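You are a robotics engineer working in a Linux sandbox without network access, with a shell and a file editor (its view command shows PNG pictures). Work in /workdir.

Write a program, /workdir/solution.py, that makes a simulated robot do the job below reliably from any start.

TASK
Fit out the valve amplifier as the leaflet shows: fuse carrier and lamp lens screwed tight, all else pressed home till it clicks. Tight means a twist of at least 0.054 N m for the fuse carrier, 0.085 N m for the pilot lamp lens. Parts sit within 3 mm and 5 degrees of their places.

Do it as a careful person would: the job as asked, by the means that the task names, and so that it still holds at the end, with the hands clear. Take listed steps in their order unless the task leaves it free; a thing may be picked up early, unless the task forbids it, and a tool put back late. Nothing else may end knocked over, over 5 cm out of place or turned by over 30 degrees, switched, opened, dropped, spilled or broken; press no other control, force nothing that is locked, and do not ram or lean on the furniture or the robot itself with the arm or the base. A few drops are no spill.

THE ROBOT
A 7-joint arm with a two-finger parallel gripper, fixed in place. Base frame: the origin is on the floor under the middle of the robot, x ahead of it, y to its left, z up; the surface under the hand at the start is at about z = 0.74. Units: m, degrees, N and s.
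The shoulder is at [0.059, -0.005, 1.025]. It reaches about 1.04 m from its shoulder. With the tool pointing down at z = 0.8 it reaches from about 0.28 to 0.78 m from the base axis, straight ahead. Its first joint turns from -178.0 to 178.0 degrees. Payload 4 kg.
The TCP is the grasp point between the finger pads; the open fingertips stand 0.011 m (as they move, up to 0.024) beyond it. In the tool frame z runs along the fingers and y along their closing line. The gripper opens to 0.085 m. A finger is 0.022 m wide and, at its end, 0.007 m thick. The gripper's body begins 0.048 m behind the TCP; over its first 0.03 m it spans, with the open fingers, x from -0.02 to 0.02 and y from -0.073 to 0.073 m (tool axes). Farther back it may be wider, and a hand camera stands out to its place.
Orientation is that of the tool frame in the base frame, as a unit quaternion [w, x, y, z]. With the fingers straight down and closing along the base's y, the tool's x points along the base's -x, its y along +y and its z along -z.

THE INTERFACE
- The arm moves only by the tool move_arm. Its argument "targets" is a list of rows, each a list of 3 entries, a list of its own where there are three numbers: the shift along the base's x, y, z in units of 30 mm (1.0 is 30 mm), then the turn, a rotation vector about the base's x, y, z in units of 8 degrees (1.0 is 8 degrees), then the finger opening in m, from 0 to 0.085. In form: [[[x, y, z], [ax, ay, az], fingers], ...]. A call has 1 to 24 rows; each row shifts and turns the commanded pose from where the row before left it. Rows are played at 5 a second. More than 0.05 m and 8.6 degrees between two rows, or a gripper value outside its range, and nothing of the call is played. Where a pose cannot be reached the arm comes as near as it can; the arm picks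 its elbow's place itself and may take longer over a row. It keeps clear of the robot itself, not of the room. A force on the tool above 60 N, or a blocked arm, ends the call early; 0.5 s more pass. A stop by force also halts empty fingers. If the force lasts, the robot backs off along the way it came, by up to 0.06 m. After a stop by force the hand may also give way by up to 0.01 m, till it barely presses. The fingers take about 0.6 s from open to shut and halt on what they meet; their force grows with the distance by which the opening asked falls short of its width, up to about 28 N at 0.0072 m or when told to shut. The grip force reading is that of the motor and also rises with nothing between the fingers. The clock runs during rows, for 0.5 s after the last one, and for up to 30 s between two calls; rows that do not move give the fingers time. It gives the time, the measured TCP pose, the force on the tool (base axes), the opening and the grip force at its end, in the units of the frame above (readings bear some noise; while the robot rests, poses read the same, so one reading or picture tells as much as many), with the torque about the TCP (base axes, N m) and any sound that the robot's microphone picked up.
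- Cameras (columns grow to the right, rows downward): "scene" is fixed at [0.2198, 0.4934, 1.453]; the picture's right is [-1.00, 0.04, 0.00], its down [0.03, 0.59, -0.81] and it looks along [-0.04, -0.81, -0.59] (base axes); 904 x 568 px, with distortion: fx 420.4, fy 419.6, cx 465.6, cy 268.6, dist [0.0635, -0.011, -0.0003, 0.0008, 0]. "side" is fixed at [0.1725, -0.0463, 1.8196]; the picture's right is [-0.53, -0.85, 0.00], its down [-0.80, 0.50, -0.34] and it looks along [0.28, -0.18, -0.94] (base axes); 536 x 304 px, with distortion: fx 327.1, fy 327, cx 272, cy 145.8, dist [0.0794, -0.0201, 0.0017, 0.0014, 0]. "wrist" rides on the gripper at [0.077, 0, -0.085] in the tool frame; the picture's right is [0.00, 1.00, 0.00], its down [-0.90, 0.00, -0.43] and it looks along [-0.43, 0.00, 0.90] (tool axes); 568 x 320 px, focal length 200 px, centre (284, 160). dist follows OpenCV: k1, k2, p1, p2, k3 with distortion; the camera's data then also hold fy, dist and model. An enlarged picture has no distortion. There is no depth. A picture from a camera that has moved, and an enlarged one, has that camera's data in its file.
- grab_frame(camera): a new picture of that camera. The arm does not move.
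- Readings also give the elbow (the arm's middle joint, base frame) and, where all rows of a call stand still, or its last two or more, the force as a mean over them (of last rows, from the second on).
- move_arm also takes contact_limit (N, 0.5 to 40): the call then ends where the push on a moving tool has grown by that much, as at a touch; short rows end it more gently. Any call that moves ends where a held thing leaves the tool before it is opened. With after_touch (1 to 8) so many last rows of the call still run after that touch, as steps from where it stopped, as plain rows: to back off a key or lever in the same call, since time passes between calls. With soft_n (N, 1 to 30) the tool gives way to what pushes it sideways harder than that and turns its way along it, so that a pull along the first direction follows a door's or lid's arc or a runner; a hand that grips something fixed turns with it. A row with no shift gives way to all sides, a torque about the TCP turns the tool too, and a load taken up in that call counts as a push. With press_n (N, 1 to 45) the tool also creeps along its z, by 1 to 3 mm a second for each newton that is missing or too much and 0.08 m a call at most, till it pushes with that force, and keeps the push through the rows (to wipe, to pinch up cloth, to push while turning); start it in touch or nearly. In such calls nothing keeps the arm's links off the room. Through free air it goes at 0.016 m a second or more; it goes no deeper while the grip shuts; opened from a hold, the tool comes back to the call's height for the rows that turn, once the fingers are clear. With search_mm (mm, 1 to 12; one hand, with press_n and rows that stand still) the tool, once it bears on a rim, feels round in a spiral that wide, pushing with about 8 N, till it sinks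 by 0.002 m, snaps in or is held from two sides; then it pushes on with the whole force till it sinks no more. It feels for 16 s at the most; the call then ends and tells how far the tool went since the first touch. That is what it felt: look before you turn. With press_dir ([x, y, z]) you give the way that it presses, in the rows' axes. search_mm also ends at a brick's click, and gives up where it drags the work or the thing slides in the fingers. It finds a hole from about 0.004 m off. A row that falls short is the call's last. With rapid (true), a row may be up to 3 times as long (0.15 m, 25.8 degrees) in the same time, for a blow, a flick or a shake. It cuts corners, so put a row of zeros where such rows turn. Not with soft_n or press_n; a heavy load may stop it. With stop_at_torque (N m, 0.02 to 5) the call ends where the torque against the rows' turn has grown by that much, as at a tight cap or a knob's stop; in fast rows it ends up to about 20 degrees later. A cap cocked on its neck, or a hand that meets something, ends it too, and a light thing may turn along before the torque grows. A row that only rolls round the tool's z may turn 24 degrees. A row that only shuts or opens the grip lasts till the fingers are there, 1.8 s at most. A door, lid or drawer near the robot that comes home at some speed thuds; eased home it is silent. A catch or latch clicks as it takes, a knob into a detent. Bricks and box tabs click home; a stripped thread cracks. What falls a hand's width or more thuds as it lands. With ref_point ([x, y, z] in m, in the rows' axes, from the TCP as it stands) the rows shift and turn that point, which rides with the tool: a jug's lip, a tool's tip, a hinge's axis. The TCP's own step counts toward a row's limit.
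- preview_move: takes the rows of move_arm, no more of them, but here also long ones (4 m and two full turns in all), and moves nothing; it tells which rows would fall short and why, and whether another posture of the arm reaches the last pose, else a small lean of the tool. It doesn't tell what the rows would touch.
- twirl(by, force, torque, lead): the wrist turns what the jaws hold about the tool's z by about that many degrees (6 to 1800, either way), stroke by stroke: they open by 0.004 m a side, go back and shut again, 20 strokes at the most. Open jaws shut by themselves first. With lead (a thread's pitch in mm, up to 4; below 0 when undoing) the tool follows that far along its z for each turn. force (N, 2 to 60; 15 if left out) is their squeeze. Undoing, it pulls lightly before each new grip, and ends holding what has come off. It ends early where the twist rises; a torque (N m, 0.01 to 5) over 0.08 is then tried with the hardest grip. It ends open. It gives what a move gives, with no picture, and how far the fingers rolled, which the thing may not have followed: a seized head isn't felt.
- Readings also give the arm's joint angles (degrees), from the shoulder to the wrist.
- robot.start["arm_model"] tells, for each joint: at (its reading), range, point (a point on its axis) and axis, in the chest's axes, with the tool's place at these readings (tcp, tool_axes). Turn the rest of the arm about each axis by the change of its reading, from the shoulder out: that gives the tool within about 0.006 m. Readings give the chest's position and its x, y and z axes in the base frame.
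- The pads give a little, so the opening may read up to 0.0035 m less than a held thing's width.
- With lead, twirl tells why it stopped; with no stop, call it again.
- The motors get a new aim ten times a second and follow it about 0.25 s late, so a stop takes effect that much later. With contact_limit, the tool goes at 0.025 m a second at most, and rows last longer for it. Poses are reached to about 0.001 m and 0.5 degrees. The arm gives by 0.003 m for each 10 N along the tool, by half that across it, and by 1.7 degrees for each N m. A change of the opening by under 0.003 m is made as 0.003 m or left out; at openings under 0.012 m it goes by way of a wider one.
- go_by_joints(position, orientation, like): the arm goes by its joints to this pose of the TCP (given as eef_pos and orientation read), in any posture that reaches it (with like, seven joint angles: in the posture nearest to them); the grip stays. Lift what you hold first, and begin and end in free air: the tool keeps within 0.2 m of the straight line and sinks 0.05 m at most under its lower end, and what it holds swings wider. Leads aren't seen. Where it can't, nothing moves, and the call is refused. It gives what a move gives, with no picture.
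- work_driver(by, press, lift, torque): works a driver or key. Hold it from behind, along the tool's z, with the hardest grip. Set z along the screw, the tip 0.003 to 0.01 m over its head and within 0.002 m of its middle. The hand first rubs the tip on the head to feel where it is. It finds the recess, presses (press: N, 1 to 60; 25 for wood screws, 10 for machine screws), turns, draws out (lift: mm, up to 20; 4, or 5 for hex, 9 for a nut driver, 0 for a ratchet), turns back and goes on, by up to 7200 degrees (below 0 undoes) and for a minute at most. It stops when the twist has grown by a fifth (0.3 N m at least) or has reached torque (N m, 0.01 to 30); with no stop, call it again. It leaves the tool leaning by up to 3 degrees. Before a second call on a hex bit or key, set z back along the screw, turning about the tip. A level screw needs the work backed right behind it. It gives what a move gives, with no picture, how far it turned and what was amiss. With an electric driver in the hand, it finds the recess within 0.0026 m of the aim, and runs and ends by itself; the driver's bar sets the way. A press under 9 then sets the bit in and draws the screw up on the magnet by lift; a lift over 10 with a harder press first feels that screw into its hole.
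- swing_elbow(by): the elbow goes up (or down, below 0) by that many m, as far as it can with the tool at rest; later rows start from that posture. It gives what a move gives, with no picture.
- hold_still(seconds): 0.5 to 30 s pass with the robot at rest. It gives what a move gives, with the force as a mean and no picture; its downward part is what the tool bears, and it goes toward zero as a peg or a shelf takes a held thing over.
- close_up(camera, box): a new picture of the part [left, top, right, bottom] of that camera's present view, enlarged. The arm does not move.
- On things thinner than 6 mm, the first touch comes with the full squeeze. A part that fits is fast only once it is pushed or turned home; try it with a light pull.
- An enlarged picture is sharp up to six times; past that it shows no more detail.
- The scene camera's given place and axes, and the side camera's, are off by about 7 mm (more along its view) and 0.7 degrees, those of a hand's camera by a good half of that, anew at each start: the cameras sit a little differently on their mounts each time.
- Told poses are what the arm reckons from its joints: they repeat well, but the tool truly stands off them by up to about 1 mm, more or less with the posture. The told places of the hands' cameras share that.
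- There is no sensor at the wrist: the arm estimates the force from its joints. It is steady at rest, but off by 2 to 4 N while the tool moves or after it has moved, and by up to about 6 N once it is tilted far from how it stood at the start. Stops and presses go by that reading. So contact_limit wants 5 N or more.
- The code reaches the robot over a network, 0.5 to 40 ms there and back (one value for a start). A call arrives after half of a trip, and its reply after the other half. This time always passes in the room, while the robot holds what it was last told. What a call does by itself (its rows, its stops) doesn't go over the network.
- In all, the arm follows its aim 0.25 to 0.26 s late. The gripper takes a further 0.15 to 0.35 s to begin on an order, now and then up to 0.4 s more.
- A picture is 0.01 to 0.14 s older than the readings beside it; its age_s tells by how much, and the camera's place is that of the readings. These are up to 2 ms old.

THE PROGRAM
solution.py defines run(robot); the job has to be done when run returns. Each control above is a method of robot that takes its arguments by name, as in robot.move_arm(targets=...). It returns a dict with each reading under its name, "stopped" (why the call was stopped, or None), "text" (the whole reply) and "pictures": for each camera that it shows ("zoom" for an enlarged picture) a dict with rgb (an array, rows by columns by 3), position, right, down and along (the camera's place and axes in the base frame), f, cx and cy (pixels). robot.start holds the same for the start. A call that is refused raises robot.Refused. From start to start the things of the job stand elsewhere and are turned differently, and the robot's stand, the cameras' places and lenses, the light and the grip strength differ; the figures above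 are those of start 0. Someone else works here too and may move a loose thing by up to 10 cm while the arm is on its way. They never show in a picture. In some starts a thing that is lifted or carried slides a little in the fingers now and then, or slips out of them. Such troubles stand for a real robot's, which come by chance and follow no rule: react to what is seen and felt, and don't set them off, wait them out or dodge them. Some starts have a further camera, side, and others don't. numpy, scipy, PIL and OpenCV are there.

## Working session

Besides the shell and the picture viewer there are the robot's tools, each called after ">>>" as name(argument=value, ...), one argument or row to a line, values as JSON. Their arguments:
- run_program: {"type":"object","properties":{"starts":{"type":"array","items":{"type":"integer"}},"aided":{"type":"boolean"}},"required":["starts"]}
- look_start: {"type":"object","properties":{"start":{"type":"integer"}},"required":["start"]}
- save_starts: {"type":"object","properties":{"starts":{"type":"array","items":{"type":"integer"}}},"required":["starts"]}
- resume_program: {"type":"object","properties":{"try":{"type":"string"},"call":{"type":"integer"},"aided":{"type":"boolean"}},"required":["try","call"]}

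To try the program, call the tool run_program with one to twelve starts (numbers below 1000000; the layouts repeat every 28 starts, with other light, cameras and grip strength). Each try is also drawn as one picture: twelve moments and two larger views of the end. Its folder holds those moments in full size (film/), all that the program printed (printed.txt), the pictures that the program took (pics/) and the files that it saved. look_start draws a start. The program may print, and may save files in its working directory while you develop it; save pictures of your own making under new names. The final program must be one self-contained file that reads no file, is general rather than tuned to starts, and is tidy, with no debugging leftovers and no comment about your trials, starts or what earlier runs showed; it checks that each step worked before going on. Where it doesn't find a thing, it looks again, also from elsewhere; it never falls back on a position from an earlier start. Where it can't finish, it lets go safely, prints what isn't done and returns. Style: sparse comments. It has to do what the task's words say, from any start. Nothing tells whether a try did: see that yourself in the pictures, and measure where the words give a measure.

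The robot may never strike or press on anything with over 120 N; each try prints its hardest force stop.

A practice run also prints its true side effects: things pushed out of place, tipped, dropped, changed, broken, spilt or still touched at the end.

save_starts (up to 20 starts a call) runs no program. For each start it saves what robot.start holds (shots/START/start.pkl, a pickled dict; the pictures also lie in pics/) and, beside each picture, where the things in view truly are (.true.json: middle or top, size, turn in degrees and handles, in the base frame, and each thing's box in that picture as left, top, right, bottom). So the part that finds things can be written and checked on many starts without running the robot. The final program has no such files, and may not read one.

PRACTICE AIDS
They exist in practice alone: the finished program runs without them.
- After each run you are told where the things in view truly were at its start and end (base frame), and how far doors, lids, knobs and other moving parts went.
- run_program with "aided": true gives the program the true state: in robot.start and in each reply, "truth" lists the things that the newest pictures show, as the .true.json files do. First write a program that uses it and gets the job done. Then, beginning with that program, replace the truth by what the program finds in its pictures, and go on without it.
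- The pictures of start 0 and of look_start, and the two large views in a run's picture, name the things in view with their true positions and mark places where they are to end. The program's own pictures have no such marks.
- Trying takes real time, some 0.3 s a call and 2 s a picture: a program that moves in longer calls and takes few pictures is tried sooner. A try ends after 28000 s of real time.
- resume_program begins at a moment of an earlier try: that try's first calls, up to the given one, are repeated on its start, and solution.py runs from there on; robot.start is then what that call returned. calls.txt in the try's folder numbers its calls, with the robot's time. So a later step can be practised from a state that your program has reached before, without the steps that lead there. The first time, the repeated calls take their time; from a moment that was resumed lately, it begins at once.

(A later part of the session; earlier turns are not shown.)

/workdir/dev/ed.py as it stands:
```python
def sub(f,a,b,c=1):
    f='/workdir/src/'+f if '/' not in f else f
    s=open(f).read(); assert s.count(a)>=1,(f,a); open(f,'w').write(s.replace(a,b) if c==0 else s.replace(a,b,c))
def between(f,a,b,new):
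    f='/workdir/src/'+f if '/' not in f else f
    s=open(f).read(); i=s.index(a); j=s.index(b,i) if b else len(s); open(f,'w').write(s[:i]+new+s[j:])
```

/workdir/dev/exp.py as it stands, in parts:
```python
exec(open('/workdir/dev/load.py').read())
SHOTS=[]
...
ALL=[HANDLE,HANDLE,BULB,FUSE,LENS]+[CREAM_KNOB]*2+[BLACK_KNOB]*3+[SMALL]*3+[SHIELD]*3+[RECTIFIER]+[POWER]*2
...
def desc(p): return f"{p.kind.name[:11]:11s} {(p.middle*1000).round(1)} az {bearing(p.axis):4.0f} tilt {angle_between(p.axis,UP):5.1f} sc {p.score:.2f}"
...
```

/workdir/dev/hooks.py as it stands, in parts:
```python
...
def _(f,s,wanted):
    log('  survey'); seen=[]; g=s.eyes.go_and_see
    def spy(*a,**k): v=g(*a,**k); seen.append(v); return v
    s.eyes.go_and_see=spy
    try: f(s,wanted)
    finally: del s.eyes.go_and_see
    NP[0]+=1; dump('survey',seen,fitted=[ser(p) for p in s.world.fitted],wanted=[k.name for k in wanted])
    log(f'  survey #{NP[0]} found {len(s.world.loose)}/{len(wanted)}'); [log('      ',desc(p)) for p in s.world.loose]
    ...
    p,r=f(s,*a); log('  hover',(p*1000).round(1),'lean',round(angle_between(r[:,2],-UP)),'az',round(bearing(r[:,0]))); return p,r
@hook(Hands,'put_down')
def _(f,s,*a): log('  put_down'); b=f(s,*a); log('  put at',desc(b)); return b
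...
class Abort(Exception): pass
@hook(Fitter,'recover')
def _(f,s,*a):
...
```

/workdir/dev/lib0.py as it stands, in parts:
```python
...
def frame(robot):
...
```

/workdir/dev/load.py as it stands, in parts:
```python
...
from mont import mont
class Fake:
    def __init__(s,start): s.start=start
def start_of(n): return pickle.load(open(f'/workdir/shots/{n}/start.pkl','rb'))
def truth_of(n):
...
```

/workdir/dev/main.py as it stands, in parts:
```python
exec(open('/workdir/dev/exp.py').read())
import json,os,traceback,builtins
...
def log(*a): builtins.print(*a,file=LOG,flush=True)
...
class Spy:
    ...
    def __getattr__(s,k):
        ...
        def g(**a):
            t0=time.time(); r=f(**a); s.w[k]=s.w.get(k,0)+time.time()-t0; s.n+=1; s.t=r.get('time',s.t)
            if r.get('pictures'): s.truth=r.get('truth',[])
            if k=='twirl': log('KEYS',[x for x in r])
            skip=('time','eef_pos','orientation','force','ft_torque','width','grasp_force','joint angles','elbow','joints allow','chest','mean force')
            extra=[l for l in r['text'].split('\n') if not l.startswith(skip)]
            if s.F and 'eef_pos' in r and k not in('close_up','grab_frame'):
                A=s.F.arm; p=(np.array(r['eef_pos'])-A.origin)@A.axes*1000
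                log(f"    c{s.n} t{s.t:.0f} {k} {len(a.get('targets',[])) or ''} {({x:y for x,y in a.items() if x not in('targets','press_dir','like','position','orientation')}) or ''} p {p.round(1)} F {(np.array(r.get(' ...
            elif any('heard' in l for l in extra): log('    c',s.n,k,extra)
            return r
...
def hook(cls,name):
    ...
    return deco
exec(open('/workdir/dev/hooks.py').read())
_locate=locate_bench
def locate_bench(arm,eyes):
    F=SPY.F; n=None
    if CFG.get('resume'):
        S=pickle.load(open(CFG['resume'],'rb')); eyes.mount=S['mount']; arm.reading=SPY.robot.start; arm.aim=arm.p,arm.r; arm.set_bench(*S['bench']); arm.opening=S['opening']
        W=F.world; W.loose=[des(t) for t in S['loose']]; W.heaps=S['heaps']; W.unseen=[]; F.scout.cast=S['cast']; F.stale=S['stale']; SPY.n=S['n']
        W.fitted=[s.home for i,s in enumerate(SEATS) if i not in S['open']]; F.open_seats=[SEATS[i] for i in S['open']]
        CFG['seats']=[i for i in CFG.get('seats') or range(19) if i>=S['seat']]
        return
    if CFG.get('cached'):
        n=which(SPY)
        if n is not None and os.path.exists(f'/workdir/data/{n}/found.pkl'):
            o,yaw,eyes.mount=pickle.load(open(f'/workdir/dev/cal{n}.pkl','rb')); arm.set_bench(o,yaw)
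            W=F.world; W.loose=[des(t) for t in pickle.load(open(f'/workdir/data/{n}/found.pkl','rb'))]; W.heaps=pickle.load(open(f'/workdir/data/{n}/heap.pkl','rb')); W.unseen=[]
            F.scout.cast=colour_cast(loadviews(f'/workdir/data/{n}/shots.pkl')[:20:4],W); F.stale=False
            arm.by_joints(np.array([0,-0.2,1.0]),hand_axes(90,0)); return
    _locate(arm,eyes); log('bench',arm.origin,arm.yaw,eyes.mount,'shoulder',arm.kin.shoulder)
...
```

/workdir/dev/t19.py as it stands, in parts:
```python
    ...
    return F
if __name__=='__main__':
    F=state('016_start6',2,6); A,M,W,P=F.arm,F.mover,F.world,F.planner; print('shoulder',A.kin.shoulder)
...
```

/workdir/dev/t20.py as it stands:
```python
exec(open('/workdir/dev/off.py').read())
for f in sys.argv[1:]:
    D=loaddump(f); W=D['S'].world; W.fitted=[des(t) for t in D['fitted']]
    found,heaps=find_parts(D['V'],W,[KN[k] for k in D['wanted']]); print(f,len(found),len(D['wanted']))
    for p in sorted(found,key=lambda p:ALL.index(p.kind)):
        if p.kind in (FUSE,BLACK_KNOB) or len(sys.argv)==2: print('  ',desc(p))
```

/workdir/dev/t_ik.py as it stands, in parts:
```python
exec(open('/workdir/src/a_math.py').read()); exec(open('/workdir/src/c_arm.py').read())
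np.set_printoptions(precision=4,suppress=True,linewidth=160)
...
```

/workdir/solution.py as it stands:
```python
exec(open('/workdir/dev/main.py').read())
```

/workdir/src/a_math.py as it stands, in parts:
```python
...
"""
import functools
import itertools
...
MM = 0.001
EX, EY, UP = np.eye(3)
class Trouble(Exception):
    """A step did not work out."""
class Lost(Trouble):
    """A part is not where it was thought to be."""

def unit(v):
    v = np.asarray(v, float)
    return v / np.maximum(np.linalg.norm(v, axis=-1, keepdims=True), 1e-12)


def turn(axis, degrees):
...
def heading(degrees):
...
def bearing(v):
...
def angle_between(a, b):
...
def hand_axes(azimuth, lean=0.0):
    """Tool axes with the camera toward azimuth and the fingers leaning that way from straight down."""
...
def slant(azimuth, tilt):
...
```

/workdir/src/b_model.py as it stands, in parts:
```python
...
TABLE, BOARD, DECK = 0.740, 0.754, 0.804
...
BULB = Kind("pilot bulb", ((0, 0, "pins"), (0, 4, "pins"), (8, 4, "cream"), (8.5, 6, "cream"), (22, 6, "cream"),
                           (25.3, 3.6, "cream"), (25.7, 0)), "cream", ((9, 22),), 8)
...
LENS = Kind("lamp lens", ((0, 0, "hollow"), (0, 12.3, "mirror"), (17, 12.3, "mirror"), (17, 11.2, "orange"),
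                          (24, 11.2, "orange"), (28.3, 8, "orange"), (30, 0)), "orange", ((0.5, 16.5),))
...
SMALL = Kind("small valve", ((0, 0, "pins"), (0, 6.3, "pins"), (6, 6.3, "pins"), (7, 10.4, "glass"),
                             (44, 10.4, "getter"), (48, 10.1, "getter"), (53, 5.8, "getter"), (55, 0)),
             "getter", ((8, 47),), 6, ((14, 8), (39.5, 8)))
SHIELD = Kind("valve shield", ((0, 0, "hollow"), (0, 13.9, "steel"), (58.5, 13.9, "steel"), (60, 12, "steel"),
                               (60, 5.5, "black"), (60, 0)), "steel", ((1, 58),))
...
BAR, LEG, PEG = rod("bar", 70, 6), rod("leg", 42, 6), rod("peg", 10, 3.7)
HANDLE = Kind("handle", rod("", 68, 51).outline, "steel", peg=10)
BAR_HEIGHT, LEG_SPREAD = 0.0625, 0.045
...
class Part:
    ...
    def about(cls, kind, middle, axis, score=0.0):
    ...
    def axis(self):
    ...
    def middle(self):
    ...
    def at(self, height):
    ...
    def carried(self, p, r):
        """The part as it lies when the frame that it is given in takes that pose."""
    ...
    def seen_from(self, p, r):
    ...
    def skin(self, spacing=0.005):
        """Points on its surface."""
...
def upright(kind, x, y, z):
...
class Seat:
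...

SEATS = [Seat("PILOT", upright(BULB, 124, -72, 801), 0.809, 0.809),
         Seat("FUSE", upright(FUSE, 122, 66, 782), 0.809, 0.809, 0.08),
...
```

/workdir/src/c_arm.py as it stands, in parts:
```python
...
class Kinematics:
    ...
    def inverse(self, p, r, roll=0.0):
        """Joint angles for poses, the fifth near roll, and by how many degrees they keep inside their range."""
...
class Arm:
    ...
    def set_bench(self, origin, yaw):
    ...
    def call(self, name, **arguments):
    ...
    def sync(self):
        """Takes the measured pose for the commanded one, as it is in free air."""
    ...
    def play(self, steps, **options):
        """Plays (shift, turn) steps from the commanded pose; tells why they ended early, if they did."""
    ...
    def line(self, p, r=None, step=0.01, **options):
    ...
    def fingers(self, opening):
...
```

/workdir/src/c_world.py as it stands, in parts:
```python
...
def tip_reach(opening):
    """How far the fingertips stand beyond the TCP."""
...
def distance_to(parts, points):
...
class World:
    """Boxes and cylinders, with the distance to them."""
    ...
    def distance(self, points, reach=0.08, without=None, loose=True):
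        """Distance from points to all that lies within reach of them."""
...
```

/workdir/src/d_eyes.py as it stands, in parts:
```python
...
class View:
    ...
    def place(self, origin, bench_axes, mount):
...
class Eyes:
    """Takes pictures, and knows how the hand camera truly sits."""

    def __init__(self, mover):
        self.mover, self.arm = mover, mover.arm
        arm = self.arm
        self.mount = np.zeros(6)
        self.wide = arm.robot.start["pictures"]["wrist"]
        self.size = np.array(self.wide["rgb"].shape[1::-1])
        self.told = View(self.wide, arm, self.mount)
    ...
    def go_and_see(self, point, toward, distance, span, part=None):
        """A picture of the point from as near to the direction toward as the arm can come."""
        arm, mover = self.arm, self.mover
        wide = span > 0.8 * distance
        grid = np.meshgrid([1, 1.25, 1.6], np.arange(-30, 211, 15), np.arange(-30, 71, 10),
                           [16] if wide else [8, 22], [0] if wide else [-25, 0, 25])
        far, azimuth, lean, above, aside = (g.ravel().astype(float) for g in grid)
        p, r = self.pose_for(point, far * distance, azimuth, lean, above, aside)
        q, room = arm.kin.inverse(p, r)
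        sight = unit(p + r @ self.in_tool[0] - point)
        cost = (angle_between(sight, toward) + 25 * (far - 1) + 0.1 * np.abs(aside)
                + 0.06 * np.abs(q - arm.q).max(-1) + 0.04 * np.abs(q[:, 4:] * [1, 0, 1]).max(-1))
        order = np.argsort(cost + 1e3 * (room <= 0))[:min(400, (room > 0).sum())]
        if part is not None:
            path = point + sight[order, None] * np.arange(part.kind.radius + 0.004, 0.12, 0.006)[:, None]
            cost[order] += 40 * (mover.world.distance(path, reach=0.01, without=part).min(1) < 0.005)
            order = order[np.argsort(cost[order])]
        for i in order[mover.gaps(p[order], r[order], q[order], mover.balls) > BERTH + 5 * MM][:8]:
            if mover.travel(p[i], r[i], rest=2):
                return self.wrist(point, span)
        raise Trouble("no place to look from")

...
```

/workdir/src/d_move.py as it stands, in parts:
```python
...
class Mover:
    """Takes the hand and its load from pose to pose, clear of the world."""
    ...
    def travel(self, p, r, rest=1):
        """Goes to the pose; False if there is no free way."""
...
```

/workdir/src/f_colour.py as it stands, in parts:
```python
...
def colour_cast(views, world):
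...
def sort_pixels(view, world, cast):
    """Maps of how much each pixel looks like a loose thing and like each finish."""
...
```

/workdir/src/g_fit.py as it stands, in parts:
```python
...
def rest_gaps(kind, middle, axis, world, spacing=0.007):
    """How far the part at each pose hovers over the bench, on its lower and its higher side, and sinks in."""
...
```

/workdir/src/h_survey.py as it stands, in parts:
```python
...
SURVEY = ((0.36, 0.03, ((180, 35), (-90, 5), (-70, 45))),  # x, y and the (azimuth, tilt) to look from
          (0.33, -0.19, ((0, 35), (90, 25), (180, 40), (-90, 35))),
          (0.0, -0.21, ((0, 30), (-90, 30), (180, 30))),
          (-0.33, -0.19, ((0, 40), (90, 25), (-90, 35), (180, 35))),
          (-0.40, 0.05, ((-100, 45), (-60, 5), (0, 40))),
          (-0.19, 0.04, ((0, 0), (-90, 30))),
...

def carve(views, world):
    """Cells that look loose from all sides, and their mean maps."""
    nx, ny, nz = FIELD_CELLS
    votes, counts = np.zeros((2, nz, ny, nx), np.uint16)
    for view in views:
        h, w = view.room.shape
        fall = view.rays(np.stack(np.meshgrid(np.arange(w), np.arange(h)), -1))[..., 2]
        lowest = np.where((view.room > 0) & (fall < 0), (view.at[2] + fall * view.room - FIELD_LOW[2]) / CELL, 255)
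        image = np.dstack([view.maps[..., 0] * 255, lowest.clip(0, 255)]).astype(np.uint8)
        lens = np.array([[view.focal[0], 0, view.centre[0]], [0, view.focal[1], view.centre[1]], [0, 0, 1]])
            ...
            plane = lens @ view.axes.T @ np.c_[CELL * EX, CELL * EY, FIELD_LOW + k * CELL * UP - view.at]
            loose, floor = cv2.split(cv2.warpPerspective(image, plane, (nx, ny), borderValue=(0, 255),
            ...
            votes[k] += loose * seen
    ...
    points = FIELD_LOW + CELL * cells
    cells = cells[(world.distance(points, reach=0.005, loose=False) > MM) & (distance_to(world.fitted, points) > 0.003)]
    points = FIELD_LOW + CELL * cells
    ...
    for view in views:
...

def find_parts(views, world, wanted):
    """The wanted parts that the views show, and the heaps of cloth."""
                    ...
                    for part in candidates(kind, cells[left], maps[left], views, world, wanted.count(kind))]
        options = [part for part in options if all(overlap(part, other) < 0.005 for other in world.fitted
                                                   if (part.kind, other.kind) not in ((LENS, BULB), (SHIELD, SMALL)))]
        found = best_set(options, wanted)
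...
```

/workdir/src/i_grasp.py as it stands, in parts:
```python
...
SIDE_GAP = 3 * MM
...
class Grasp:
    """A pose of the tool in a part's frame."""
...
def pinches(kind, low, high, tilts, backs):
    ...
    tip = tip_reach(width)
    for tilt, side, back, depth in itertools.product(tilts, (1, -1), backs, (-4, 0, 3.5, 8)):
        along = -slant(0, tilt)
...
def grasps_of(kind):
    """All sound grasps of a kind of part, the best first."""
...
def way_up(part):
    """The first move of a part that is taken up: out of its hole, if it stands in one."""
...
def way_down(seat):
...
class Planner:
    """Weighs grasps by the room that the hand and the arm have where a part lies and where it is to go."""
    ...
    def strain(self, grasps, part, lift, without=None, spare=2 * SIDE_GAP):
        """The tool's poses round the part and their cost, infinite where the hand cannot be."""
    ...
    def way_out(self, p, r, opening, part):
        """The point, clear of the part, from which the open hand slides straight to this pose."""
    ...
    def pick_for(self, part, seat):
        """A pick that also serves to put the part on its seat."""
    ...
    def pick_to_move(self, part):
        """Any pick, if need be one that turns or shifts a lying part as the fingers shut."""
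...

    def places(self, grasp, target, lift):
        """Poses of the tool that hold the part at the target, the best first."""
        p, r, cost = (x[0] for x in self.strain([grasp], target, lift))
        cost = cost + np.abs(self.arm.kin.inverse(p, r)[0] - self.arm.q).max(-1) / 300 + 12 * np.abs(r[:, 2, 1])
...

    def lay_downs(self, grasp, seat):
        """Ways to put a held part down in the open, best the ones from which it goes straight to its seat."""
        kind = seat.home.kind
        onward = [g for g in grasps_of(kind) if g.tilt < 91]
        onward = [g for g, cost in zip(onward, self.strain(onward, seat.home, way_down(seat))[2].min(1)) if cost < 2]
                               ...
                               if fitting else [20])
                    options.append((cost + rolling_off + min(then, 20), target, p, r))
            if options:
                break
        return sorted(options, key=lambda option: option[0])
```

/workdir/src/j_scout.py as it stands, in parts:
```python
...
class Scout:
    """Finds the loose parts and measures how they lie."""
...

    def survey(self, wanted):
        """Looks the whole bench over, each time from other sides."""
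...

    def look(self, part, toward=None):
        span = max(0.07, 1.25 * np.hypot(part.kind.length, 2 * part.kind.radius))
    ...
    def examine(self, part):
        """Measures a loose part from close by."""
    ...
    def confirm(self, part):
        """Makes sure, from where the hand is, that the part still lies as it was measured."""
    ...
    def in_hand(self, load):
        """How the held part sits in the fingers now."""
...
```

View /workdir/tmp/a.png

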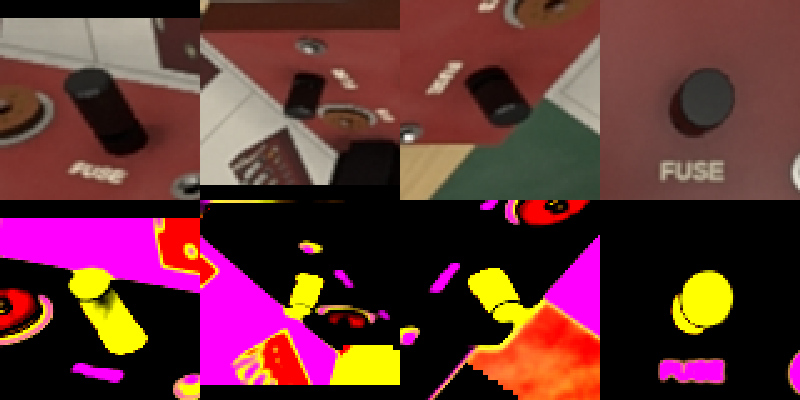

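```bash
cd /workdir && cat > src/k_hands.py <<'E'
# ---------------------------------------------------------------- handling a part

TOUCH, PROBE, MOST_PUSH = 6, 10, 36  # N
STIFFNESS = 1.5 / MM


def squared(load):
    """A part in the tool frame, as the shutting fingers centre it."""
    across = load.frame[:, 1] if load.kind is HANDLE else load.axis
    load = load.moved(np.zeros(3), np.cross(across, unit(across * [1, 0, 1])))
    centre = load.at(BAR_HEIGHT) if load.kind is HANDLE else load.middle
    return load.moved(-centre[1] * EY)


class Hands:
    """Takes parts up, puts them down, presses and screws them."""

    def __init__(self, scout, planner):
        self.scout, self.planner = scout, planner
        self.arm, self.world, self.mover = planner.arm, planner.world, planner.mover
        self.idle_force = np.zeros(3)
        self.source = None

    @property
    def held(self):
        return self.arm.load.carried(self.arm.p, self.arm.r)

    @property
    def grasp(self):
        load = self.arm.load
        return Grasp(-load.foot @ load.frame, load.frame.T, round(self.arm.width, 4))

    def grip(self, part, pick):
        arm, name = self.arm, part.kind.name
        arm.fingers(pick.opening)
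        self.planner.failed.append(pick)
        if not self.mover.travel(pick.start, pick.r, rest=2):
            raise Trouble(f"no way to the {name}")
        self.scout.confirm(part)
        arm.line(pick.p, pick.r, step=0.008, contact_limit=8, rest=0)
        if np.linalg.norm(arm.p - pick.p) > 0.003:
            arm.line(pick.start)
            raise Trouble(f"something is in the way of the {name}")
        arm.fingers(0)
        if abs(arm.width - pick.grasp.width) > 0.0035:
            arm.fingers(pick.opening)
            arm.line(pick.start)
            raise Lost(f"the fingers missed the {name}")
        self.planner.failed.pop()
        self.world.loose.remove(part)
        self.source, arm.load = pick, squared(pick.settled.seen_from(arm.p, arm.r))

    def take(self, part, pick):
        self.grip(part, pick)
        self.arm.line(self.arm.aim[0] + way_up(pick.settled), step=0.008)

    def hover(self, grasp, target, lift):
        """Brings the hand to over the target; gives the tool's pose at the target."""
        arm = self.arm
        for _, p, r in self.planner.places(grasp, target, lift)[:8]:
            leaves = not grasp.width or self.planner.way_out(p, r, grasp.width + 2 * SIDE_GAP, target) is not None
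            if leaves and self.mover.travel(p + lift, r, rest=2):
                self.idle_force, arm.snapped = arm.force, False
                return p, r
        raise Trouble(f"no way to the seat of the {target.kind.name}")

    def ease(self):
        """Takes the push off."""
        self.arm.line(self.arm.p + 0.5 * MM * UP, self.arm.r)

    def let_go(self):
        """Opens and draws back; gives the part as it was left."""
        arm, part = self.arm, self.held
        self.ease()
        arm.load = None
        for spare in (0.014, 0.009, 2 * SIDE_GAP):
            opening = min(arm.width + spare, FULL_OPEN)
            away = self.planner.way_out(arm.p, arm.r, opening, part)
            if away is not None:
                break
        self.world.loose.append(part)
        arm.fingers(opening)
        arm.play([STILL] * 2)
        arm.line(arm.p - 0.04 * arm.r[:, 2] if away is None else away, step=0.012)
        return part

    def lower(self, p, r):
        """Lets the load down at this pose of the tool, if there is a way to it."""
        if not self.mover.travel(p + 0.018 * UP, r):
            return None
        self.arm.line(p - 0.008 * UP, r, step=0.004, contact_limit=TOUCH)
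        return self.let_go()

    def put_down(self):
        """Lays the load in the open; failing that, where it came from or right below the hand."""
        arm = self.arm
        for p, r in [*self.planner.lay_downs(self.grasp)[:12], (self.source.p, self.source.r)]:
            part = self.lower(p, r)
            if part:
                return part
        arm.line(arm.p + (TABLE - 0.005 - self.held.skin()[:, 2].min()) * UP, step=0.004, contact_limit=TOUCH)
        return self.let_go()

    def push(self, over, floor, most):
        """Pushes down step by step till it clicks, the tool is at that height or the force is that much.

        The arm yields sideways as it pushes; each step takes that back, so that it stays over the point.
        """
        arm = self.arm
        for _ in range(45):
            force = arm.force - self.idle_force
            if arm.snapped or arm.p[2] < floor or force[2] > most:
                break
            drift = (arm.p - over - force / STIFFNESS) * [1, 1, 0] * (force[2] > 2)
            arm.play([(-0.5 * drift.clip(-0.003, 0.003) - 2 * MM * UP, np.zeros(3)), STILL])

    def enter(self, seat, p, r):
        """Lowers the load till it is in the mouth of its seat; gives the tool's place when it is home."""
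        arm = self.arm
        shallow = p[2] + 0.6 * (seat.rim - seat.home.foot[2])
        for _ in range(2):
            arm.line(p - MM * UP, r, step=0.005, contact_limit=TOUCH, rest=0)
            touched = arm.p[2]
            self.push(p, p[2] - 0.003, PROBE)
            if arm.snapped or arm.p[2] < max(touched - 1.5 * MM, shallow):
                return p
            self.ease()
            ended = arm.play([STILL] * 4, press_n=PROBE, press_dir=(-UP).tolist(), search_mm=6)
            found = np.r_[arm.p[:2], p[2]] if arm.p[2] < touched - 1.2 * MM else None
            if arm.snapped or ended and found is not None:
                return found if found is not None and seat.home.kind.length < 0.05 else p
            arm.line(arm.p + (p[2] - arm.p[2]) * UP + way_down(seat), step=0.008)
            arm.sync()
            if found is None:
                break
            p = found
            arm.line(p + way_down(seat), r)
        raise Trouble("it does not find its way in")

    def insert(self, seat):
        """Sets the load into its seat and, unless it is to be screwed, presses it home."""
        p, r = self.hover(self.grasp, seat.home, way_down(seat))
        self.scout.in_hand(self.arm.load)
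        p = self.enter(seat, p, r)
        if not seat.torque:
            self.push(p, p[2] - 0.003, MOST_PUSH)

    def press_on(self, part, seat):
        """Presses a part that stands in its seat home with the shut fingertips."""
        arm, kind = self.arm, seat.home.kind
        arm.line(arm.p + 0.02 * UP)
        arm.fingers(0)
        top = BAR_HEIGHT + BAR.radius if kind is HANDLE else kind.length
        tip = Grasp(top * UP - tip_reach(0) * hand_axes(0, 4)[:, 2], hand_axes(0, 4), 0)
        p, r = self.hover(tip, seat.home, (part.foot[2] - seat.home.foot[2] + 0.02) * UP, part)
        arm.line(p, r, step=0.005, contact_limit=TOUCH, rest=0)
        self.push(p, p[2] - 0.003, MOST_PUSH)
        home = arm.snapped or abs(arm.p[2] - p[2]) < 1.2 * MM
        self.ease()
        arm.line(p + 0.03 * UP, r)
        if not home:
            raise Trouble("it does not click home")

    def regrip(self, part):
        """Takes a part that stands in its seat from straight above."""
        pick = self.planner.pick(part, lambda grasps: np.where([grasp.tilt < 6 for grasp in grasps], 0, np.inf))
        if pick is None:
            raise Trouble("no room to turn it")
        self.grip(part, pick)
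        self.idle_force = self.arm.force

    def screw(self, seat):
        """Turns the load home till the wrist feels the torque."""
        arm, rolled = self.arm, 0
        self.push(arm.p, arm.p[2] - 0.005, 4)
        for _ in range(3):
            reply = arm.call("twirl", by=900, force=25, torque=seat.torque, lead=1.0)
            arm.opening = arm.width
            rolled += abs(reply["fingers rolled"])
            if "rose to the torque" in reply["text"]:
                break
        else:
            raise Trouble("it does not get tight")
        if rolled < 500 and self.held.foot[2] > seat.home.foot[2] + 1.5 * MM:
            arm.call("twirl", by=-rolled - 120, force=25, lead=-1.0)
            arm.fingers(0)
            raise Trouble("it sticks on its thread")


E
python3 - <<'E'
exec(open('/workdir/dev/ed.py').read())
sub('k_hands.py','def hover(self, grasp, target, lift):','def hover(self, grasp, target, lift, without=None):')
sub('k_hands.py','self.planner.places(grasp, target, lift)[:8]','self.planner.places(grasp, target, lift, without)[:8]')
sub('i_grasp.py','def places(self, grasp, target, lift):','def places(self, grasp, target, lift, without=None):')
sub('i_grasp.py','self.strain([grasp], target, lift))','self.strain([grasp], target, lift, without))')
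sub('i_grasp.py','''    def lay_downs(self, grasp, seat):
        """Ways to put a held part down in the open, best the ones from which it goes straight to its seat."""
        kind = seat.home.kind
''','''    def lay_downs(self, grasp):
        """Tool poses that put the load down in the open, first those from which it goes straight to its seat."""
        kind = self.arm.load.kind
        seat = next(seat for seat in SEATS if seat.home.kind is kind and seat.home not in self.world.fitted)
''')
sub('i_grasp.py','options.append((cost + rolling_off + min(then, 20), target, p, r))','options.append((cost + rolling_off + min(then, 20), p, r))')
sub('i_grasp.py','return sorted(options, key=lambda option: option[0])','return [(p, r) for _, p, r in sorted(options, key=lambda option: option[0])]')
between('j_scout.py','    def survey(','    def look(','''    def survey(self, seats):
        """Looks the whole bench over for the parts of these seats, each time from other sides."""
        world = self.world
        placed = [part for part in world.loose if any(stands_in(part, seat) for seat in seats)]
        wanted = [seat.home.kind for seat in seats if not any(stands_in(part, seat) for part in placed)]
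        world.unseen = UNSEEN
        swing, views = (0, 25, -25)[self.surveys % 3], []
        self.surveys += 1
        for x, y, sides in SURVEY:
            for azimuth, tilt in sides:
                with contextlib.suppress(Unreachable):
                    views.append(self.eyes.go_and_see(np.array([x, y, 0.76]), slant(azimuth + swing, tilt), 0.33, 0.33))
        if len(views) < 8:
            raise Trouble("the bench cannot be looked over")
        self.cast = colour_cast(views[::4], world)
        views = [sort_pixels(view, world, self.cast) for view in views]
        found, world.heaps = find_parts(views, world, wanted, world.fitted + placed)
        world.loose, world.unseen = placed + found, []

''')
sub('h_survey.py','def carve(views, world):','def carve(views, world, known):')
sub('h_survey.py','distance_to(world.fitted, points)','distance_to(known, points)')
sub('h_survey.py','def find_parts(views, world, wanted):','def find_parts(views, world, wanted, known):')
sub('h_survey.py','carve(views, world)\n','carve(views, world, known)\n')
sub('h_survey.py','for other in world.fitted\n','for other in known\n')
sub('a_math.py','import functools','import contextlib\nimport functools')
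sub('a_math.py','''def unit(v):''','''class Unreachable(Trouble):
    """The hand cannot get to a place."""


def unit(v):''')
sub('d_eyes.py','raise Trouble("no place to look from")','raise Unreachable("no place to look from")')
sub('b_model.py','''SEATS = [Seat("PILOT", upright(BULB''','''def stands_in(part, seat):
    return (part.kind is seat.home.kind and np.linalg.norm((part.foot - seat.home.foot)[:2]) < 0.004
            and angle_between(part.axis, UP) < 6 and part.foot[2] < seat.rim - 0.0015)


SEATS = [Seat("PILOT", upright(BULB''')
E
cat > src/l_main.py <<'E'
# ---------------------------------------------------------------- the job

ATTEMPTS = 9
FITS_OVER = {LENS: BULB, SHIELD: SMALL}


class Fitter:
    def __init__(self, robot):
        self.arm, self.world = Arm(robot), World()
        self.mover = Mover(self.arm, self.world)
        self.eyes = Eyes(self.mover)
        self.scout, self.planner = Scout(self.eyes), Planner(self.mover)
        self.hands = Hands(self.scout, self.planner)
        self.open_seats = list(SEATS)
        self.stale = True

    def parts_for(self, seat):
        """The loose parts that suit the seat; for what is missing it looks again from elsewhere."""
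        for surveys in itertools.count():
            parts = [part for part in self.world.loose if part.kind is seat.home.kind]
            if parts and not self.stale or surveys == 3:
                return parts
            self.scout.survey(self.open_seats)
            self.stale = not surveys and len(self.world.loose) < len(self.open_seats)

    def move_out(self, part):
        """Lays a part in the open, if the hand can get at it."""
        pick = self.planner.pick_to_move(part)
        if pick is None:
            return None
        self.hands.take(part, pick)
        return self.hands.put_down()

    def clear_way(self, part):
        """Moves a neighbour that keeps the hand from the part."""
        loose = self.world.loose
        near = [other for other in sorted(loose, key=lambda other: distance_to([other], part.middle))
                if other is not part][:5]
        for group in [[other] for other in near] + [near[:count] for count in range(2, len(near) + 1)]:
            self.world.loose = [other for other in loose if other not in group]
            helps = self.planner.pick_to_move(part)
            self.world.loose = loose
            for other in group[::-1] if helps else ():
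                if self.planner.pick_to_move(other):
                    return self.move_out(self.scout.examine(other))
        raise Trouble(f"the {part.kind.name} is out of the hand's reach")

    def fetch(self, part, seat):
        """Gets a measured part into the hand, held so that it can go on its seat."""
        for _ in range(5):
            pick = self.planner.pick_for(part, seat)
            if pick:
                return self.hands.take(part, pick)
            moved = self.move_out(part)
            if moved is None:
                self.clear_way(part)
            part = self.scout.examine(moved or part)
        raise Trouble(f"no grasp suits the {part.kind.name}")

    def choose(self, parts, seat):
        def cost(part):
            if stands_in(part, seat):
                return -1
            pick = self.planner.pick_for(part, seat)
            return pick.cost if pick else 100 - part.score
        return min(parts, key=cost) if len(parts) > 1 else parts[0]

    def fit(self, seat, parts, afresh):
        """Puts one of the parts on the seat; unless afresh, one that already stands in it is only made fast."""
        arm, hands = self.arm, self.hands
        part, clicked = self.scout.examine(self.choose(parts, seat)), False
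        if afresh or not stands_in(part, seat):
            self.fetch(part, seat)
            hands.insert(seat)
            clicked = arm.snapped
            if not seat.torque or hands.grasp.tilt > 6:
                part = hands.let_go()
                if not clicked:
                    part = self.scout.examine(part)
                    if not stands_in(part, seat):
                        raise Trouble("it does not stand in its seat")
        if seat.torque:
            if arm.load is None:
                hands.regrip(part)
            hands.screw(seat)
            part = hands.let_go()
        elif not clicked:
            hands.press_on(part, seat)
        self.world.loose.remove(part)
        self.world.fitted.append(seat.home)
        self.open_seats.remove(seat)

    def free_hand(self):
        if self.arm.load is not None:
            self.arm.play([STILL] * 2)
            seated = any(stands_in(self.hands.held, seat) for seat in self.open_seats)
            self.hands.let_go() if seated else self.hands.put_down()

    def attend(self, seat):
        if any(other.home.kind is FITS_OVER.get(seat.home.kind) and other.label == seat.label
               for other in self.open_seats):
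            return
        self.planner.failed = []
        for attempt in range(ATTEMPTS):
            try:
                self.free_hand()
                parts = self.parts_for(seat)
                if parts:
                    self.fit(seat, parts, afresh=attempt % 3 == 2)
                return
            except Trouble as trouble:
                print(f"{seat.home.kind.name}, {seat.label}: {trouble}")
                self.stale |= isinstance(trouble, Lost) or attempt % 3 == 2

    def work(self):
        locate_bench(self.arm, self.eyes)
        for seat in SEATS:
            self.attend(seat)
        self.free_hand()
        self.mover.travel(np.array([0, -0.2, 1.0]), hand_axes(90))


def run(robot):
    fitter = Fitter(robot)
    try:
        fitter.work()
    except Trouble as trouble:
        print(trouble)
    for seat in fitter.open_seats:
        print(f"not done: {seat.home.kind.name}, {seat.label}")
E
python3 - <<'E'
exec(open('/workdir/dev/ed.py').read())
sub('dev/hooks.py',"@hook(Fitter,'recover')","@hook(Fitter,'free_hand')")
sub('dev/hooks.py',"wanted=[k.name for k in wanted])","wanted=[k.home.kind.name for k in wanted])")
sub('dev/main.py',"            if k=='twirl': log('KEYS',[x for x in r])\n","")
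sub('dev/t20.py',"for k in D['wanted']])","for k in D['wanted']],W.fitted)")
sub('dev/load.py',"class Fake:\n","class Fake:\n    Refused=KeyError\n")
E
cat > dev/sim.py <<'E'
"""kinematic dry run: python3 dev/sim.py '[(parts layout, stand layout, seed)]'"""
exec(open('/workdir/dev/exp.py').read())
KN={k.name:k for k in ALL}
def gd(k): return f"tilt {k.grasp.tilt:3.0f} cam{'+' if k.grasp.r[2,0]>0 else '-'} w {k.grasp.width*1000:.0f} open {k.opening*1000:.0f} lean {angle_between(k.r[:,2],-UP):3.0f} cost {k.cost:.1f}"
class Sim:
    Refused=KeyError
    def __init__(s,n): s.start=start_of(n); s.rd={k:v for k,v in s.start.items() if k!='pictures'}; s.t=0
    def set(s,p,r,w):
        A=s.F.arm; q,room=A.kin.inverse(p,r,s.rd['joint angles'][4])
        if room<-14: q,room=A.kin.inverse(p,r)
        s.rd=dict(s.rd,eef_pos=(A.origin+A.axes@p).tolist(),orientation=np.roll(Rotation.from_matrix(A.axes@r).as_quat(),1).tolist(),width=w,stopped=None,text='')
        s.rd['joint angles']=list(q); s.rd['fingers rolled']=700; return s.rd
    def move_arm(s,targets,**k):
        A=s.F.arm; p,r=A.p,A.r
        for sh,sp,w in targets:
            p=p+np.array(sh)@A.axes*0.03; r=Rotation.from_rotvec(np.array(sp)@A.axes*8,degrees=True).as_matrix()@r; s.t+=0.2
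            if 'contact_limit' in k and A.load is not None and s.laying:
                p[2]+=max(0,TABLE-A.load.carried(p,r).skin()[:,2].min())
            s.set(p,r,w or s.gw)
        return s.rd
    def swing_elbow(s,by): return s.rd
    def twirl(s,**k): return dict(s.rd,text='rose to the torque')
def patch(cls,name,g):
    f=getattr(cls,name); setattr(cls,name,lambda s,*a,**k:g(f,s,*a,**k))
EV=[]
def ex(f,s,part):
    side=bearing(part.axis) if abs(part.axis[2])<0.9 else 0
    for sd in (side,45),(side+(90 if abs(side)>90 else -90),40),(side+180,45): s.eyes.go_and_see(part.middle,slant(*sd),0.2,0.07,part)
    for seat in SEATS:
        if stands_in(part,seat): return part
    if part.axis[2]<0.9 and part.axis[2]>0.2 and getattr(part,'laid',0):
        b=part.moved(np.zeros(3),np.cross(part.axis,unit(part.axis*[1,1,0]))*1.02); b=b.moved((TABLE-b.skin()[:,2].min())*UP); s.world.loose[s.world.loose.index(part)]=b; return b
    return part
patch(Scout,'examine',ex); patch(Scout,'confirm',lambda *a:None); patch(Scout,'survey',lambda *a:None); patch(Eyes,'wrist',lambda *a,**k:None)
if hasattr(Scout,'in_hand'): patch(Scout,'in_hand',lambda *a:None)
def grip(f,s,part,pick):
    s.arm.robot.gw=pick.grasp.width
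    if pick.cost>5 or '-v' in sys.argv: EV.append(f'grip {desc(part)[:-8]} {gd(pick)}')
    return f(s,part,pick)
patch(Hands,'grip',grip)
def push(f,s,*a): s.arm.snapped=True
patch(Hands,'push',push)
def pd(f,s):
    s.arm.robot.laying=True; b=f(s); s.arm.robot.laying=False; b.laid=1; EV.append('put '+desc(b)[:-8]); return b
patch(Hands,'put_down',pd)
def tr(f,s,*a,**k):
    ok=f(s,*a,**k)
    if not ok: EV.append('noway '+sys._getframe(2).f_code.co_name)
    return ok
patch(Mover,'travel',tr)
locate_bench=lambda *a:None
def print(*a): EV.append('!! '+a[0])
def scatter(W,seed):
    ch=np.random.default_rng(seed)
    for i in ch.choice(len(W.loose),6,replace=False):
        old=W.loose[i]
        if old.kind is HANDLE: continue
        for _ in range(200):
            ax=UP if not old.kind.peg and ch.random()<0.4 else heading(ch.uniform(0,360)); m=old.middle+ch.uniform(0.03,0.1)*heading(ch.uniform(0,360))
            b=Part.about(old.kind,m,ax,0.3); b=b.moved((0.80-b.skin()[:,2].min())*UP)
            while W.distance(b.skin(),without=old).min()>0.0006 and b.middle[2]>0.7: b=b.moved(-MM*UP)
            low=b.skin()[:,2].min()
            if min(abs(low-TABLE),abs(low-BOARD))<0.0012 and rest_gaps(b.kind,b.middle[None],b.axis[None],W)[1][0]<0.003: W.loose[i]=b; break
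if __name__=='__main__':
  import builtins
  for n,m,seed in eval(sys.argv[1]):
    R=Sim(m); F=R.F=Fitter(R); R.laying=False; o,yaw,F.eyes.mount=pickle.load(open(f'/workdir/dev/cal{m}.pkl','rb')); F.arm.set_bench(o,yaw); W=F.world
    F.arm.reading=R.set(np.array([0,-0.2,1.0]),hand_axes(90),0.085); F.arm.sync()
    W.loose=[Part(KN[k],f,a,s) for k,f,a,s in pickle.load(open(f'data/{n}/found.pkl','rb'))]; W.heaps=pickle.load(open(f'data/{n}/heap.pkl','rb')); W.unseen=[]; F.stale=False
    if seed: scatter(W,seed)
    EV.clear(); t0=time.time(); F.work()
    builtins.print(f'== {n} {m} {seed} open {len(F.open_seats)} cpu {time.time()-t0:.0f} motion {R.t:.0f}',flush=True)
    for e,g in itertools.groupby(EV):
        c=len(list(g))
        if '-q' not in sys.argv or e[:2] in('!!',): builtins.print('   ',e,'x%d'%c if c>1 else '',flush=True)
E
(timeout 560 python3 dev/sim.py '[(6,6,0),(0,0,0)]' > tmp/a.txt 2>&1 &); timeout 560 python3 dev/sim.py '[(2,2,0),(8,8,0)]' > tmp/b.txt 2>&1; sleep 20; cat tmp/a.txt tmp/b.txt
```

```text
== 6 6 0 open 1 cpu 48 motion 1533
    put handle      [  50. -230.  754.] az  -90 tilt  72.0 
    grip fuse carrie [236.3 109.2 762.2] az  -47 tilt  85.5 tilt  60 cam- w 18 open 29 lean  26 cost 5.7 
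    put fuse carrie [ 400.  -290.   749.2] az  -90 tilt  90.0 
    put power valve [ 350.  -260.   755.4] az  120 tilt  90.0 
    grip handle      [  50. -230.  746.] az  -90 tilt  90.1 tilt  90 cam+ w 12 open 23 lean   0 cost 5.0 
    put handle      [-150. -230.  746.] az  -90 tilt  90.0 x5
    !! handle, right grommets: no grasp suits the handle 
    put handle      [-150. -230.  746.] az  -90 tilt  90.0 x5
    !! handle, right grommets: no grasp suits the handle 
    put handle      [-150. -230.  746.] az  -90 tilt  90.0 x5
    !! handle, right grommets: no grasp suits the handle 
    put handle      [-150. -230.  746.] az  -90 tilt  90.0 x5
    !! handle, right grommets: no grasp suits the handle 
    put handle      [-150. -230.  746.] az  -90 tilt  90.0 x5
    !! handle, right grommets: no grasp suits the handle 
    put handle      [-150. -230.  746.] az  -90 tilt  90.0 x5
    !! handle, right grommets: no grasp suits the handle 
    put handle      [-150. -230.  746.] az  -90 tilt  90.0 x5
    !! handle, right grommets: no grasp suits the handle 
    put handle      [-150. -230.  746.] az  -90 tilt  90.0 x5
    !! handle, right grommets: no grasp suits the handle 
    put handle      [-150. -230.  746.] az  -90 tilt  90.0 x5
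    !! handle, right grommets: no grasp suits the handle 
== 2 2 0 open 0 cpu 17 motion 575
    put fuse carrie [ 400.  -290.   749.2] az  -90 tilt  90.0 
    grip power valve [-213.4   16.3  769.3] az  -90 tilt  90.4 tilt  75 cam- w 32 open 38 lean  21 cost 5.2 
    put power valve [ 350.  -260.   755.9] az  120 tilt  90.0 
== 8 8 0 open 0 cpu 15 motion 585
    grip fuse carrie [453.2  84.5 748.7] az  -10 tilt  89.7 tilt 110 cam+ w 18 open 50 lean  20 cost 5.6 
    put fuse carrie [-100.  -230.   749.6] az   90 tilt  72.0 
    put fuse carrie [ 300.  -290.   748.9] az   90 tilt  90.0 
    grip fuse carrie [ 300.  -290.   748.9] az   90 tilt  90.0 tilt  45 cam+ w 18 open 34 lean  45 cost 5.6 
    grip cream knob  [ 191.7 -179.4  751.6] az  -74 tilt  95.7 tilt  75 cam+ w 19 open 35 lean  21 cost 5.7 
    grip valve shiel [-283.1 -193.5  754.2] az -122 tilt  88.5 tilt  45 cam+ w 28 open 50 lean  46 cost 6.0 
    put valve shiel [-100. -230.  770.] az   43 tilt   0.0 
```

```bash
cd /workdir && cat > dev/t22.py <<'E'
sys_argv=1
__name__='x'; exec(open('/workdir/dev/sim.py').read()); import builtins; print=builtins.print
for m in (6,0,2,8,9,10):
    R=Sim(m); F=R.F=Fitter(R); o,yaw,F.eyes.mount=pickle.load(open(f'/workdir/dev/cal{m}.pkl','rb')); F.arm.set_bench(o,yaw); W=F.world; W.unseen=[]; P=F.planner
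    W.fitted=[s.home for s in SEATS[:17]]
    G=grasps_of(HANDLE); print('stand',m,F.arm.kin.shoulder,len(G))
    h=Part(HANDLE,np.array([-0.15,-0.2,0.746]),turn(UP,-90)@turn(EY,90))
    pk=P.strain(G,h,0.008*UP)[2].min(1); a=P.strain(G,SEATS[17].home,way_down(SEATS[17]))[2].min(1); b=P.strain(G,SEATS[18].home,way_down(SEATS[18]))[2].min(1)
    for g,x,y,z in zip(G,pk,a,b):
        if x<np.inf: print('  ',g.r[:,2].round(2),g.p.round(4),round(g.cost,1),round(x,1),round(y,1),round(z,1)) if m==6 or y<99 or z<99 else 0
E
python3 dev/t22.py 2>&1 | head -70
```

```text
stand 6 [ 0.0714 -0.6652  1.0242] 182
   [ 1. -0. -0.] [-0.021   0.      0.0625] 3.8 1.0 inf inf
   [ 1. -0. -0.] [-0.021   0.      0.0625] 3.8 0.9 inf inf
   [-1. -0. -0.] [0.021  0.     0.0625] 3.8 0.9 inf inf
   [-1. -0. -0.] [0.021  0.     0.0625] 3.8 1.0 inf inf
stand 0 [ 0.122  -0.6142  1.0242] 182
stand 2 [ 0.0575 -0.6649  1.0244] 182
stand 8 [ 0.1214 -0.6157  1.0248] 182
stand 9 [ 0.1233 -0.6149  1.0246] 182
stand 10 [ 0.0732 -0.6169  1.0243] 182
```

```bash
cd /workdir && python3 - <<'E'
exec(open('/workdir/dev/ed.py').read())
sub('i_grasp.py','(-4, 0, 3.5, 8)','(-3.4, 0, 3.5, 8)')
between('k_hands.py','def squared(load):','class Hands:','''def squared(load):
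    """A part in the tool frame, as the shutting fingers centre it."""
    across = load.frame[:, 1] if load.kind is HANDLE else load.axis
    load = load.moved(np.zeros(3), np.cross(across, unit(across * [1, 0, 1])))
    if load.kind is HANDLE:
        return load.moved(-load.at(BAR_HEIGHT)[1] * EY)
    return replace(load, frame=np.c_[np.cross(EY, load.axis), EY, load.axis]).moved(-load.middle[1] * EY)


''')
E
(timeout 560 python3 dev/sim.py '[(n,n,0) for n in (6,8,0,1,2)]+[(6,m,0) for m in (0,2,8,9,10)]' > tmp/a.txt 2>&1 &); timeout 560 python3 dev/sim.py '[(n,n,0) for n in (4,9,10,12,13)]+[(n,6,0) for n in (0,8,9,10,12,13)]' > tmp/b.txt 2>&1; sleep 30; cat tmp/a.txt tmp/b.txt | cut -c1-130
```

```text
== 6 6 0 open 0 cpu 18 motion 631
    put handle      [  50. -230.  754.] az  -90 tilt  72.0 
    grip fuse carrie [236.3 109.2 762.2] az  -47 tilt  85.5 tilt  60 cam- w 18 open 29 lean  26 cost 5.7 
    put fuse carrie [ 400.  -290.   749.2] az  -90 tilt  90.0 
    put power valve [ 350.  -260.   755.9] az  120 tilt  90.0 
    grip handle      [  50. -230.  746.] az  -90 tilt  90.1 tilt  90 cam- w 12 open 23 lean  40 cost 6.3 
== 8 8 0 open 0 cpu 14 motion 565
    grip fuse carrie [453.2  84.5 748.7] az  -10 tilt  89.7 tilt 110 cam+ w 18 open 50 lean  20 cost 5.6 
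    put fuse carrie [-100.  -230.   749.2] az   30 tilt  90.0 
    grip cream knob  [ 191.7 -179.4  751.6] az  -74 tilt  95.7 tilt  75 cam+ w 19 open 35 lean  21 cost 5.7 
    grip valve shiel [-283.1 -193.5  754.2] az -122 tilt  88.5 tilt  45 cam+ w 28 open 50 lean  46 cost 6.0 
    put valve shiel [-100. -230.  770.] az -155 tilt   0.0 
== 0 0 0 open 0 cpu 18 motion 623
    put fuse carrie [ 350.  -290.   749.2] az  -60 tilt  90.0 
    put valve shiel [-200.  -230.   753.9] az  -90 tilt  90.0 
    put power valve [-200.  -230.   755.9] az  -90 tilt  90.0 x2
== 1 1 0 open 0 cpu 15 motion 560
    put black knob  [ 400. -230.  752.] az  150 tilt  90.0 
    grip power valve [-451.8   74.2  755.2] az   86 tilt  90.7 tilt 145 cam+ w 32 open 38 lean  54 cost 6.8 
    put power valve [-200.  -230.   755.9] az   30 tilt  90.0 
== 2 2 0 open 0 cpu 16 motion 567
    put fuse carrie [ 400.  -290.   749.2] az  -90 tilt  90.0 
    grip power valve [-213.4   16.3  769.3] az  -90 tilt  90.4 tilt  75 cam- w 32 open 38 lean  21 cost 5.2 
    put power valve [ 350.  -260.   755.9] az  -90 tilt  90.0 
== 6 0 0 open 0 cpu 16 motion 575
    put fuse carrie [ 400.  -260.   749.2] az  -60 tilt  90.0 
    put power valve [-200.  -230.   755.9] az  -90 tilt  90.0 
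== 6 2 0 open 0 cpu 18 motion 634
    put handle      [  50. -230.  754.] az  -90 tilt  72.0 
    grip fuse carrie [236.3 109.2 762.2] az  -47 tilt  85.5 tilt  60 cam- w 18 open 29 lean  26 cost 6.0 
    put fuse carrie [ 400.  -290.   749.2] az  -90 tilt  90.0 
    put power valve [ 350.  -260.   755.9] az  120 tilt  90.0 
    grip handle      [  50. -230.  746.] az  -90 tilt  90.1 tilt  90 cam- w 12 open 23 lean  40 cost 6.3 
== 6 8 0 open 0 cpu 16 motion 571
    put fuse carrie [ 400.  -260.   749.2] az  -60 tilt  90.0 
    put power valve [-200.  -230.   755.9] az  -90 tilt  90.0 
== 6 9 0 open 0 cpu 16 motion 574
    put fuse carrie [ 400.  -260.   749.2] az  -60 tilt  90.0 
    put power valve [-200.  -230.   755.9] az  -90 tilt  90.0 
== 6 10 0 open 0 cpu 16 motion 580
    put fuse carrie [ 400.  -260.   749.2] az  -90 tilt  90.0 
    put power valve [-250.  -230.   755.9] az  -90 tilt  90.0 
== 4 4 0 open 0 cpu 21 motion 596
    put fuse carrie [ 400.  -290.   749.2] az  -60 tilt  90.0 
    grip power valve [-486.7  105.2  755. ] az   21 tilt  92.1 tilt  45 cam- w 29 open 84 lean  47 cost 5.0 
    put power valve [-200.  -230.   755.9] az  -90 tilt  90.0 
    grip power valve [-206.3  -71.4  769.3] az  -89 tilt  90.6 tilt  75 cam+ w 29 open 84 lean  21 cost 5.8 
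    put power valve [-200.  -230.   755.9] az  -90 tilt  90.0 
== 9 9 0 open 0 cpu 13 motion 540
    put fuse carrie [-100.  -230.   749.2] az -120 tilt  90.0 
== 10 10 0 open 0 cpu 14 motion 531
    put power valve [-250.  -230.   755.9] az  -90 tilt  90.0 
== 12 12 0 open 0 cpu 15 motion 574
    grip fuse carrie [456.   26.2 749. ] az  -30 tilt  90.8 tilt 130 cam+ w 18 open 50 lean  39 cost 6.1 
    put fuse carrie [ 350.  -290.   749.2] az  -90 tilt  90.0 
    grip rectifier   [-509.6   75.5  758.6] az   60 tilt  85.1 tilt  90 cam+ w 39 open 45 lean  30 cost 6.1 
    put rectifier   [ 350.  -230.   759.5] az  -90 tilt  90.0 
== 13 13 0 open 0 cpu 15 motion 545
    grip fuse carrie [449.5  12.8 747.7] az  -55 tilt  82.6 tilt  45 cam- w 18 open 29 lean  38 cost 6.0 
    grip power valve [-225.8   57.2  769.5] az  132 tilt  91.3 tilt 130 cam+ w 29 open 35 lean  41 cost 8.9 
    put power valve [-200.  -230.   755.9] az -150 tilt  90.0 
== 0 6 0 open 0 cpu 18 motion 630
    grip fuse carrie [430.7  -4.1 756.2] az    3 tilt 112.0 tilt 130 cam+ w 18 open 34 lean  18 cost 5.1 
    put fuse carrie [ 350.  -290.   749.2] az  -60 tilt  90.0 
    put valve shiel [ 200.  -230.   753.9] az  150 tilt  90.0 
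    put power valve [ 350.  -260.   755.9] az  120 tilt  90.0 
    grip power valve [-230.2  111.8  769.3] az   96 tilt  90.0 tilt 130 cam+ w 29 open 40 lean  42 cost 5.7 
    put power valve [ 350.  -260.   755.9] az  -30 tilt  90.0 
== 8 6 0 open 0 cpu 14 motion 562
    grip fuse carrie [453.2  84.5 748.7] az  -10 tilt  89.7 tilt 130 cam+ w 18 open 73 lean  40 cost 6.1 
    put fuse carrie [ 300.  -290.   749.2] az  -60 tilt  90.0 
    grip valve shiel [-283.1 -193.5  754.2] az -122 tilt  88.5 tilt  45 cam+ w 28 open 50 lean  46 cost 6.0 
    put valve shiel [-100. -230.  770.] az   41 tilt   0.0 
== 9 6 0 open 0 cpu 14 motion 548
    grip fuse carrie [461.2  -7.3 749.2] az  154 tilt  91.1 tilt  60 cam- w 18 open 50 lean  31 cost 5.3 
    put fuse carrie [-100.  -230.   749.2] az -120 tilt  90.0 
== 10 6 0 open 0 cpu 14 motion 544
    put power valve [ 350.  -260.   755.9] az  120 tilt  90.0 
== 12 6 0 open 0 cpu 16 motion 576
    grip fuse carrie [456.   26.2 749. ] az  -30 tilt  90.8 tilt 130 cam+ w 18 open 73 lean  39 cost 6.1 
    put fuse carrie [ 350.  -290.   749.2] az  -60 tilt  90.0 
    put rectifier   [ 350.  -260.   759.5] az  -90 tilt  90.0 
== 13 6 0 open 0 cpu 15 motion 563
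    grip fuse carrie [449.5  12.8 747.7] az  -55 tilt  82.6 tilt  60 cam+ w 18 open 34 lean  23 cost 5.6 
    grip power valve [-225.8   57.2  769.5] az  132 tilt  91.3 tilt 130 cam+ w 29 open 35 lean  41 cost 8.8 
    put power valve [ 350.  -260.   755.9] az  120 tilt  90.0 
```

```bash
cd /workdir && cat > dev/build.py <<'E'
import glob,sys
s=''.join(open(f).read().rstrip('\n')+'\n\n\n' for f in sorted(glob.glob('/workdir/src/*.py'))).rstrip('\n')+'\n'
open(sys.argv[1] if len(sys.argv)>1 else '/workdir/solution.py','w').write(s)
E
cat > dev/stub.sh <<'E'
echo "exec(open('/workdir/dev/main.py').read())" > /workdir/solution.py
E
sh dev/stub.sh; echo '{"cached":1,"limit":3000,"same":4}' > dev/cfg.json
```

```text
(no output)
```

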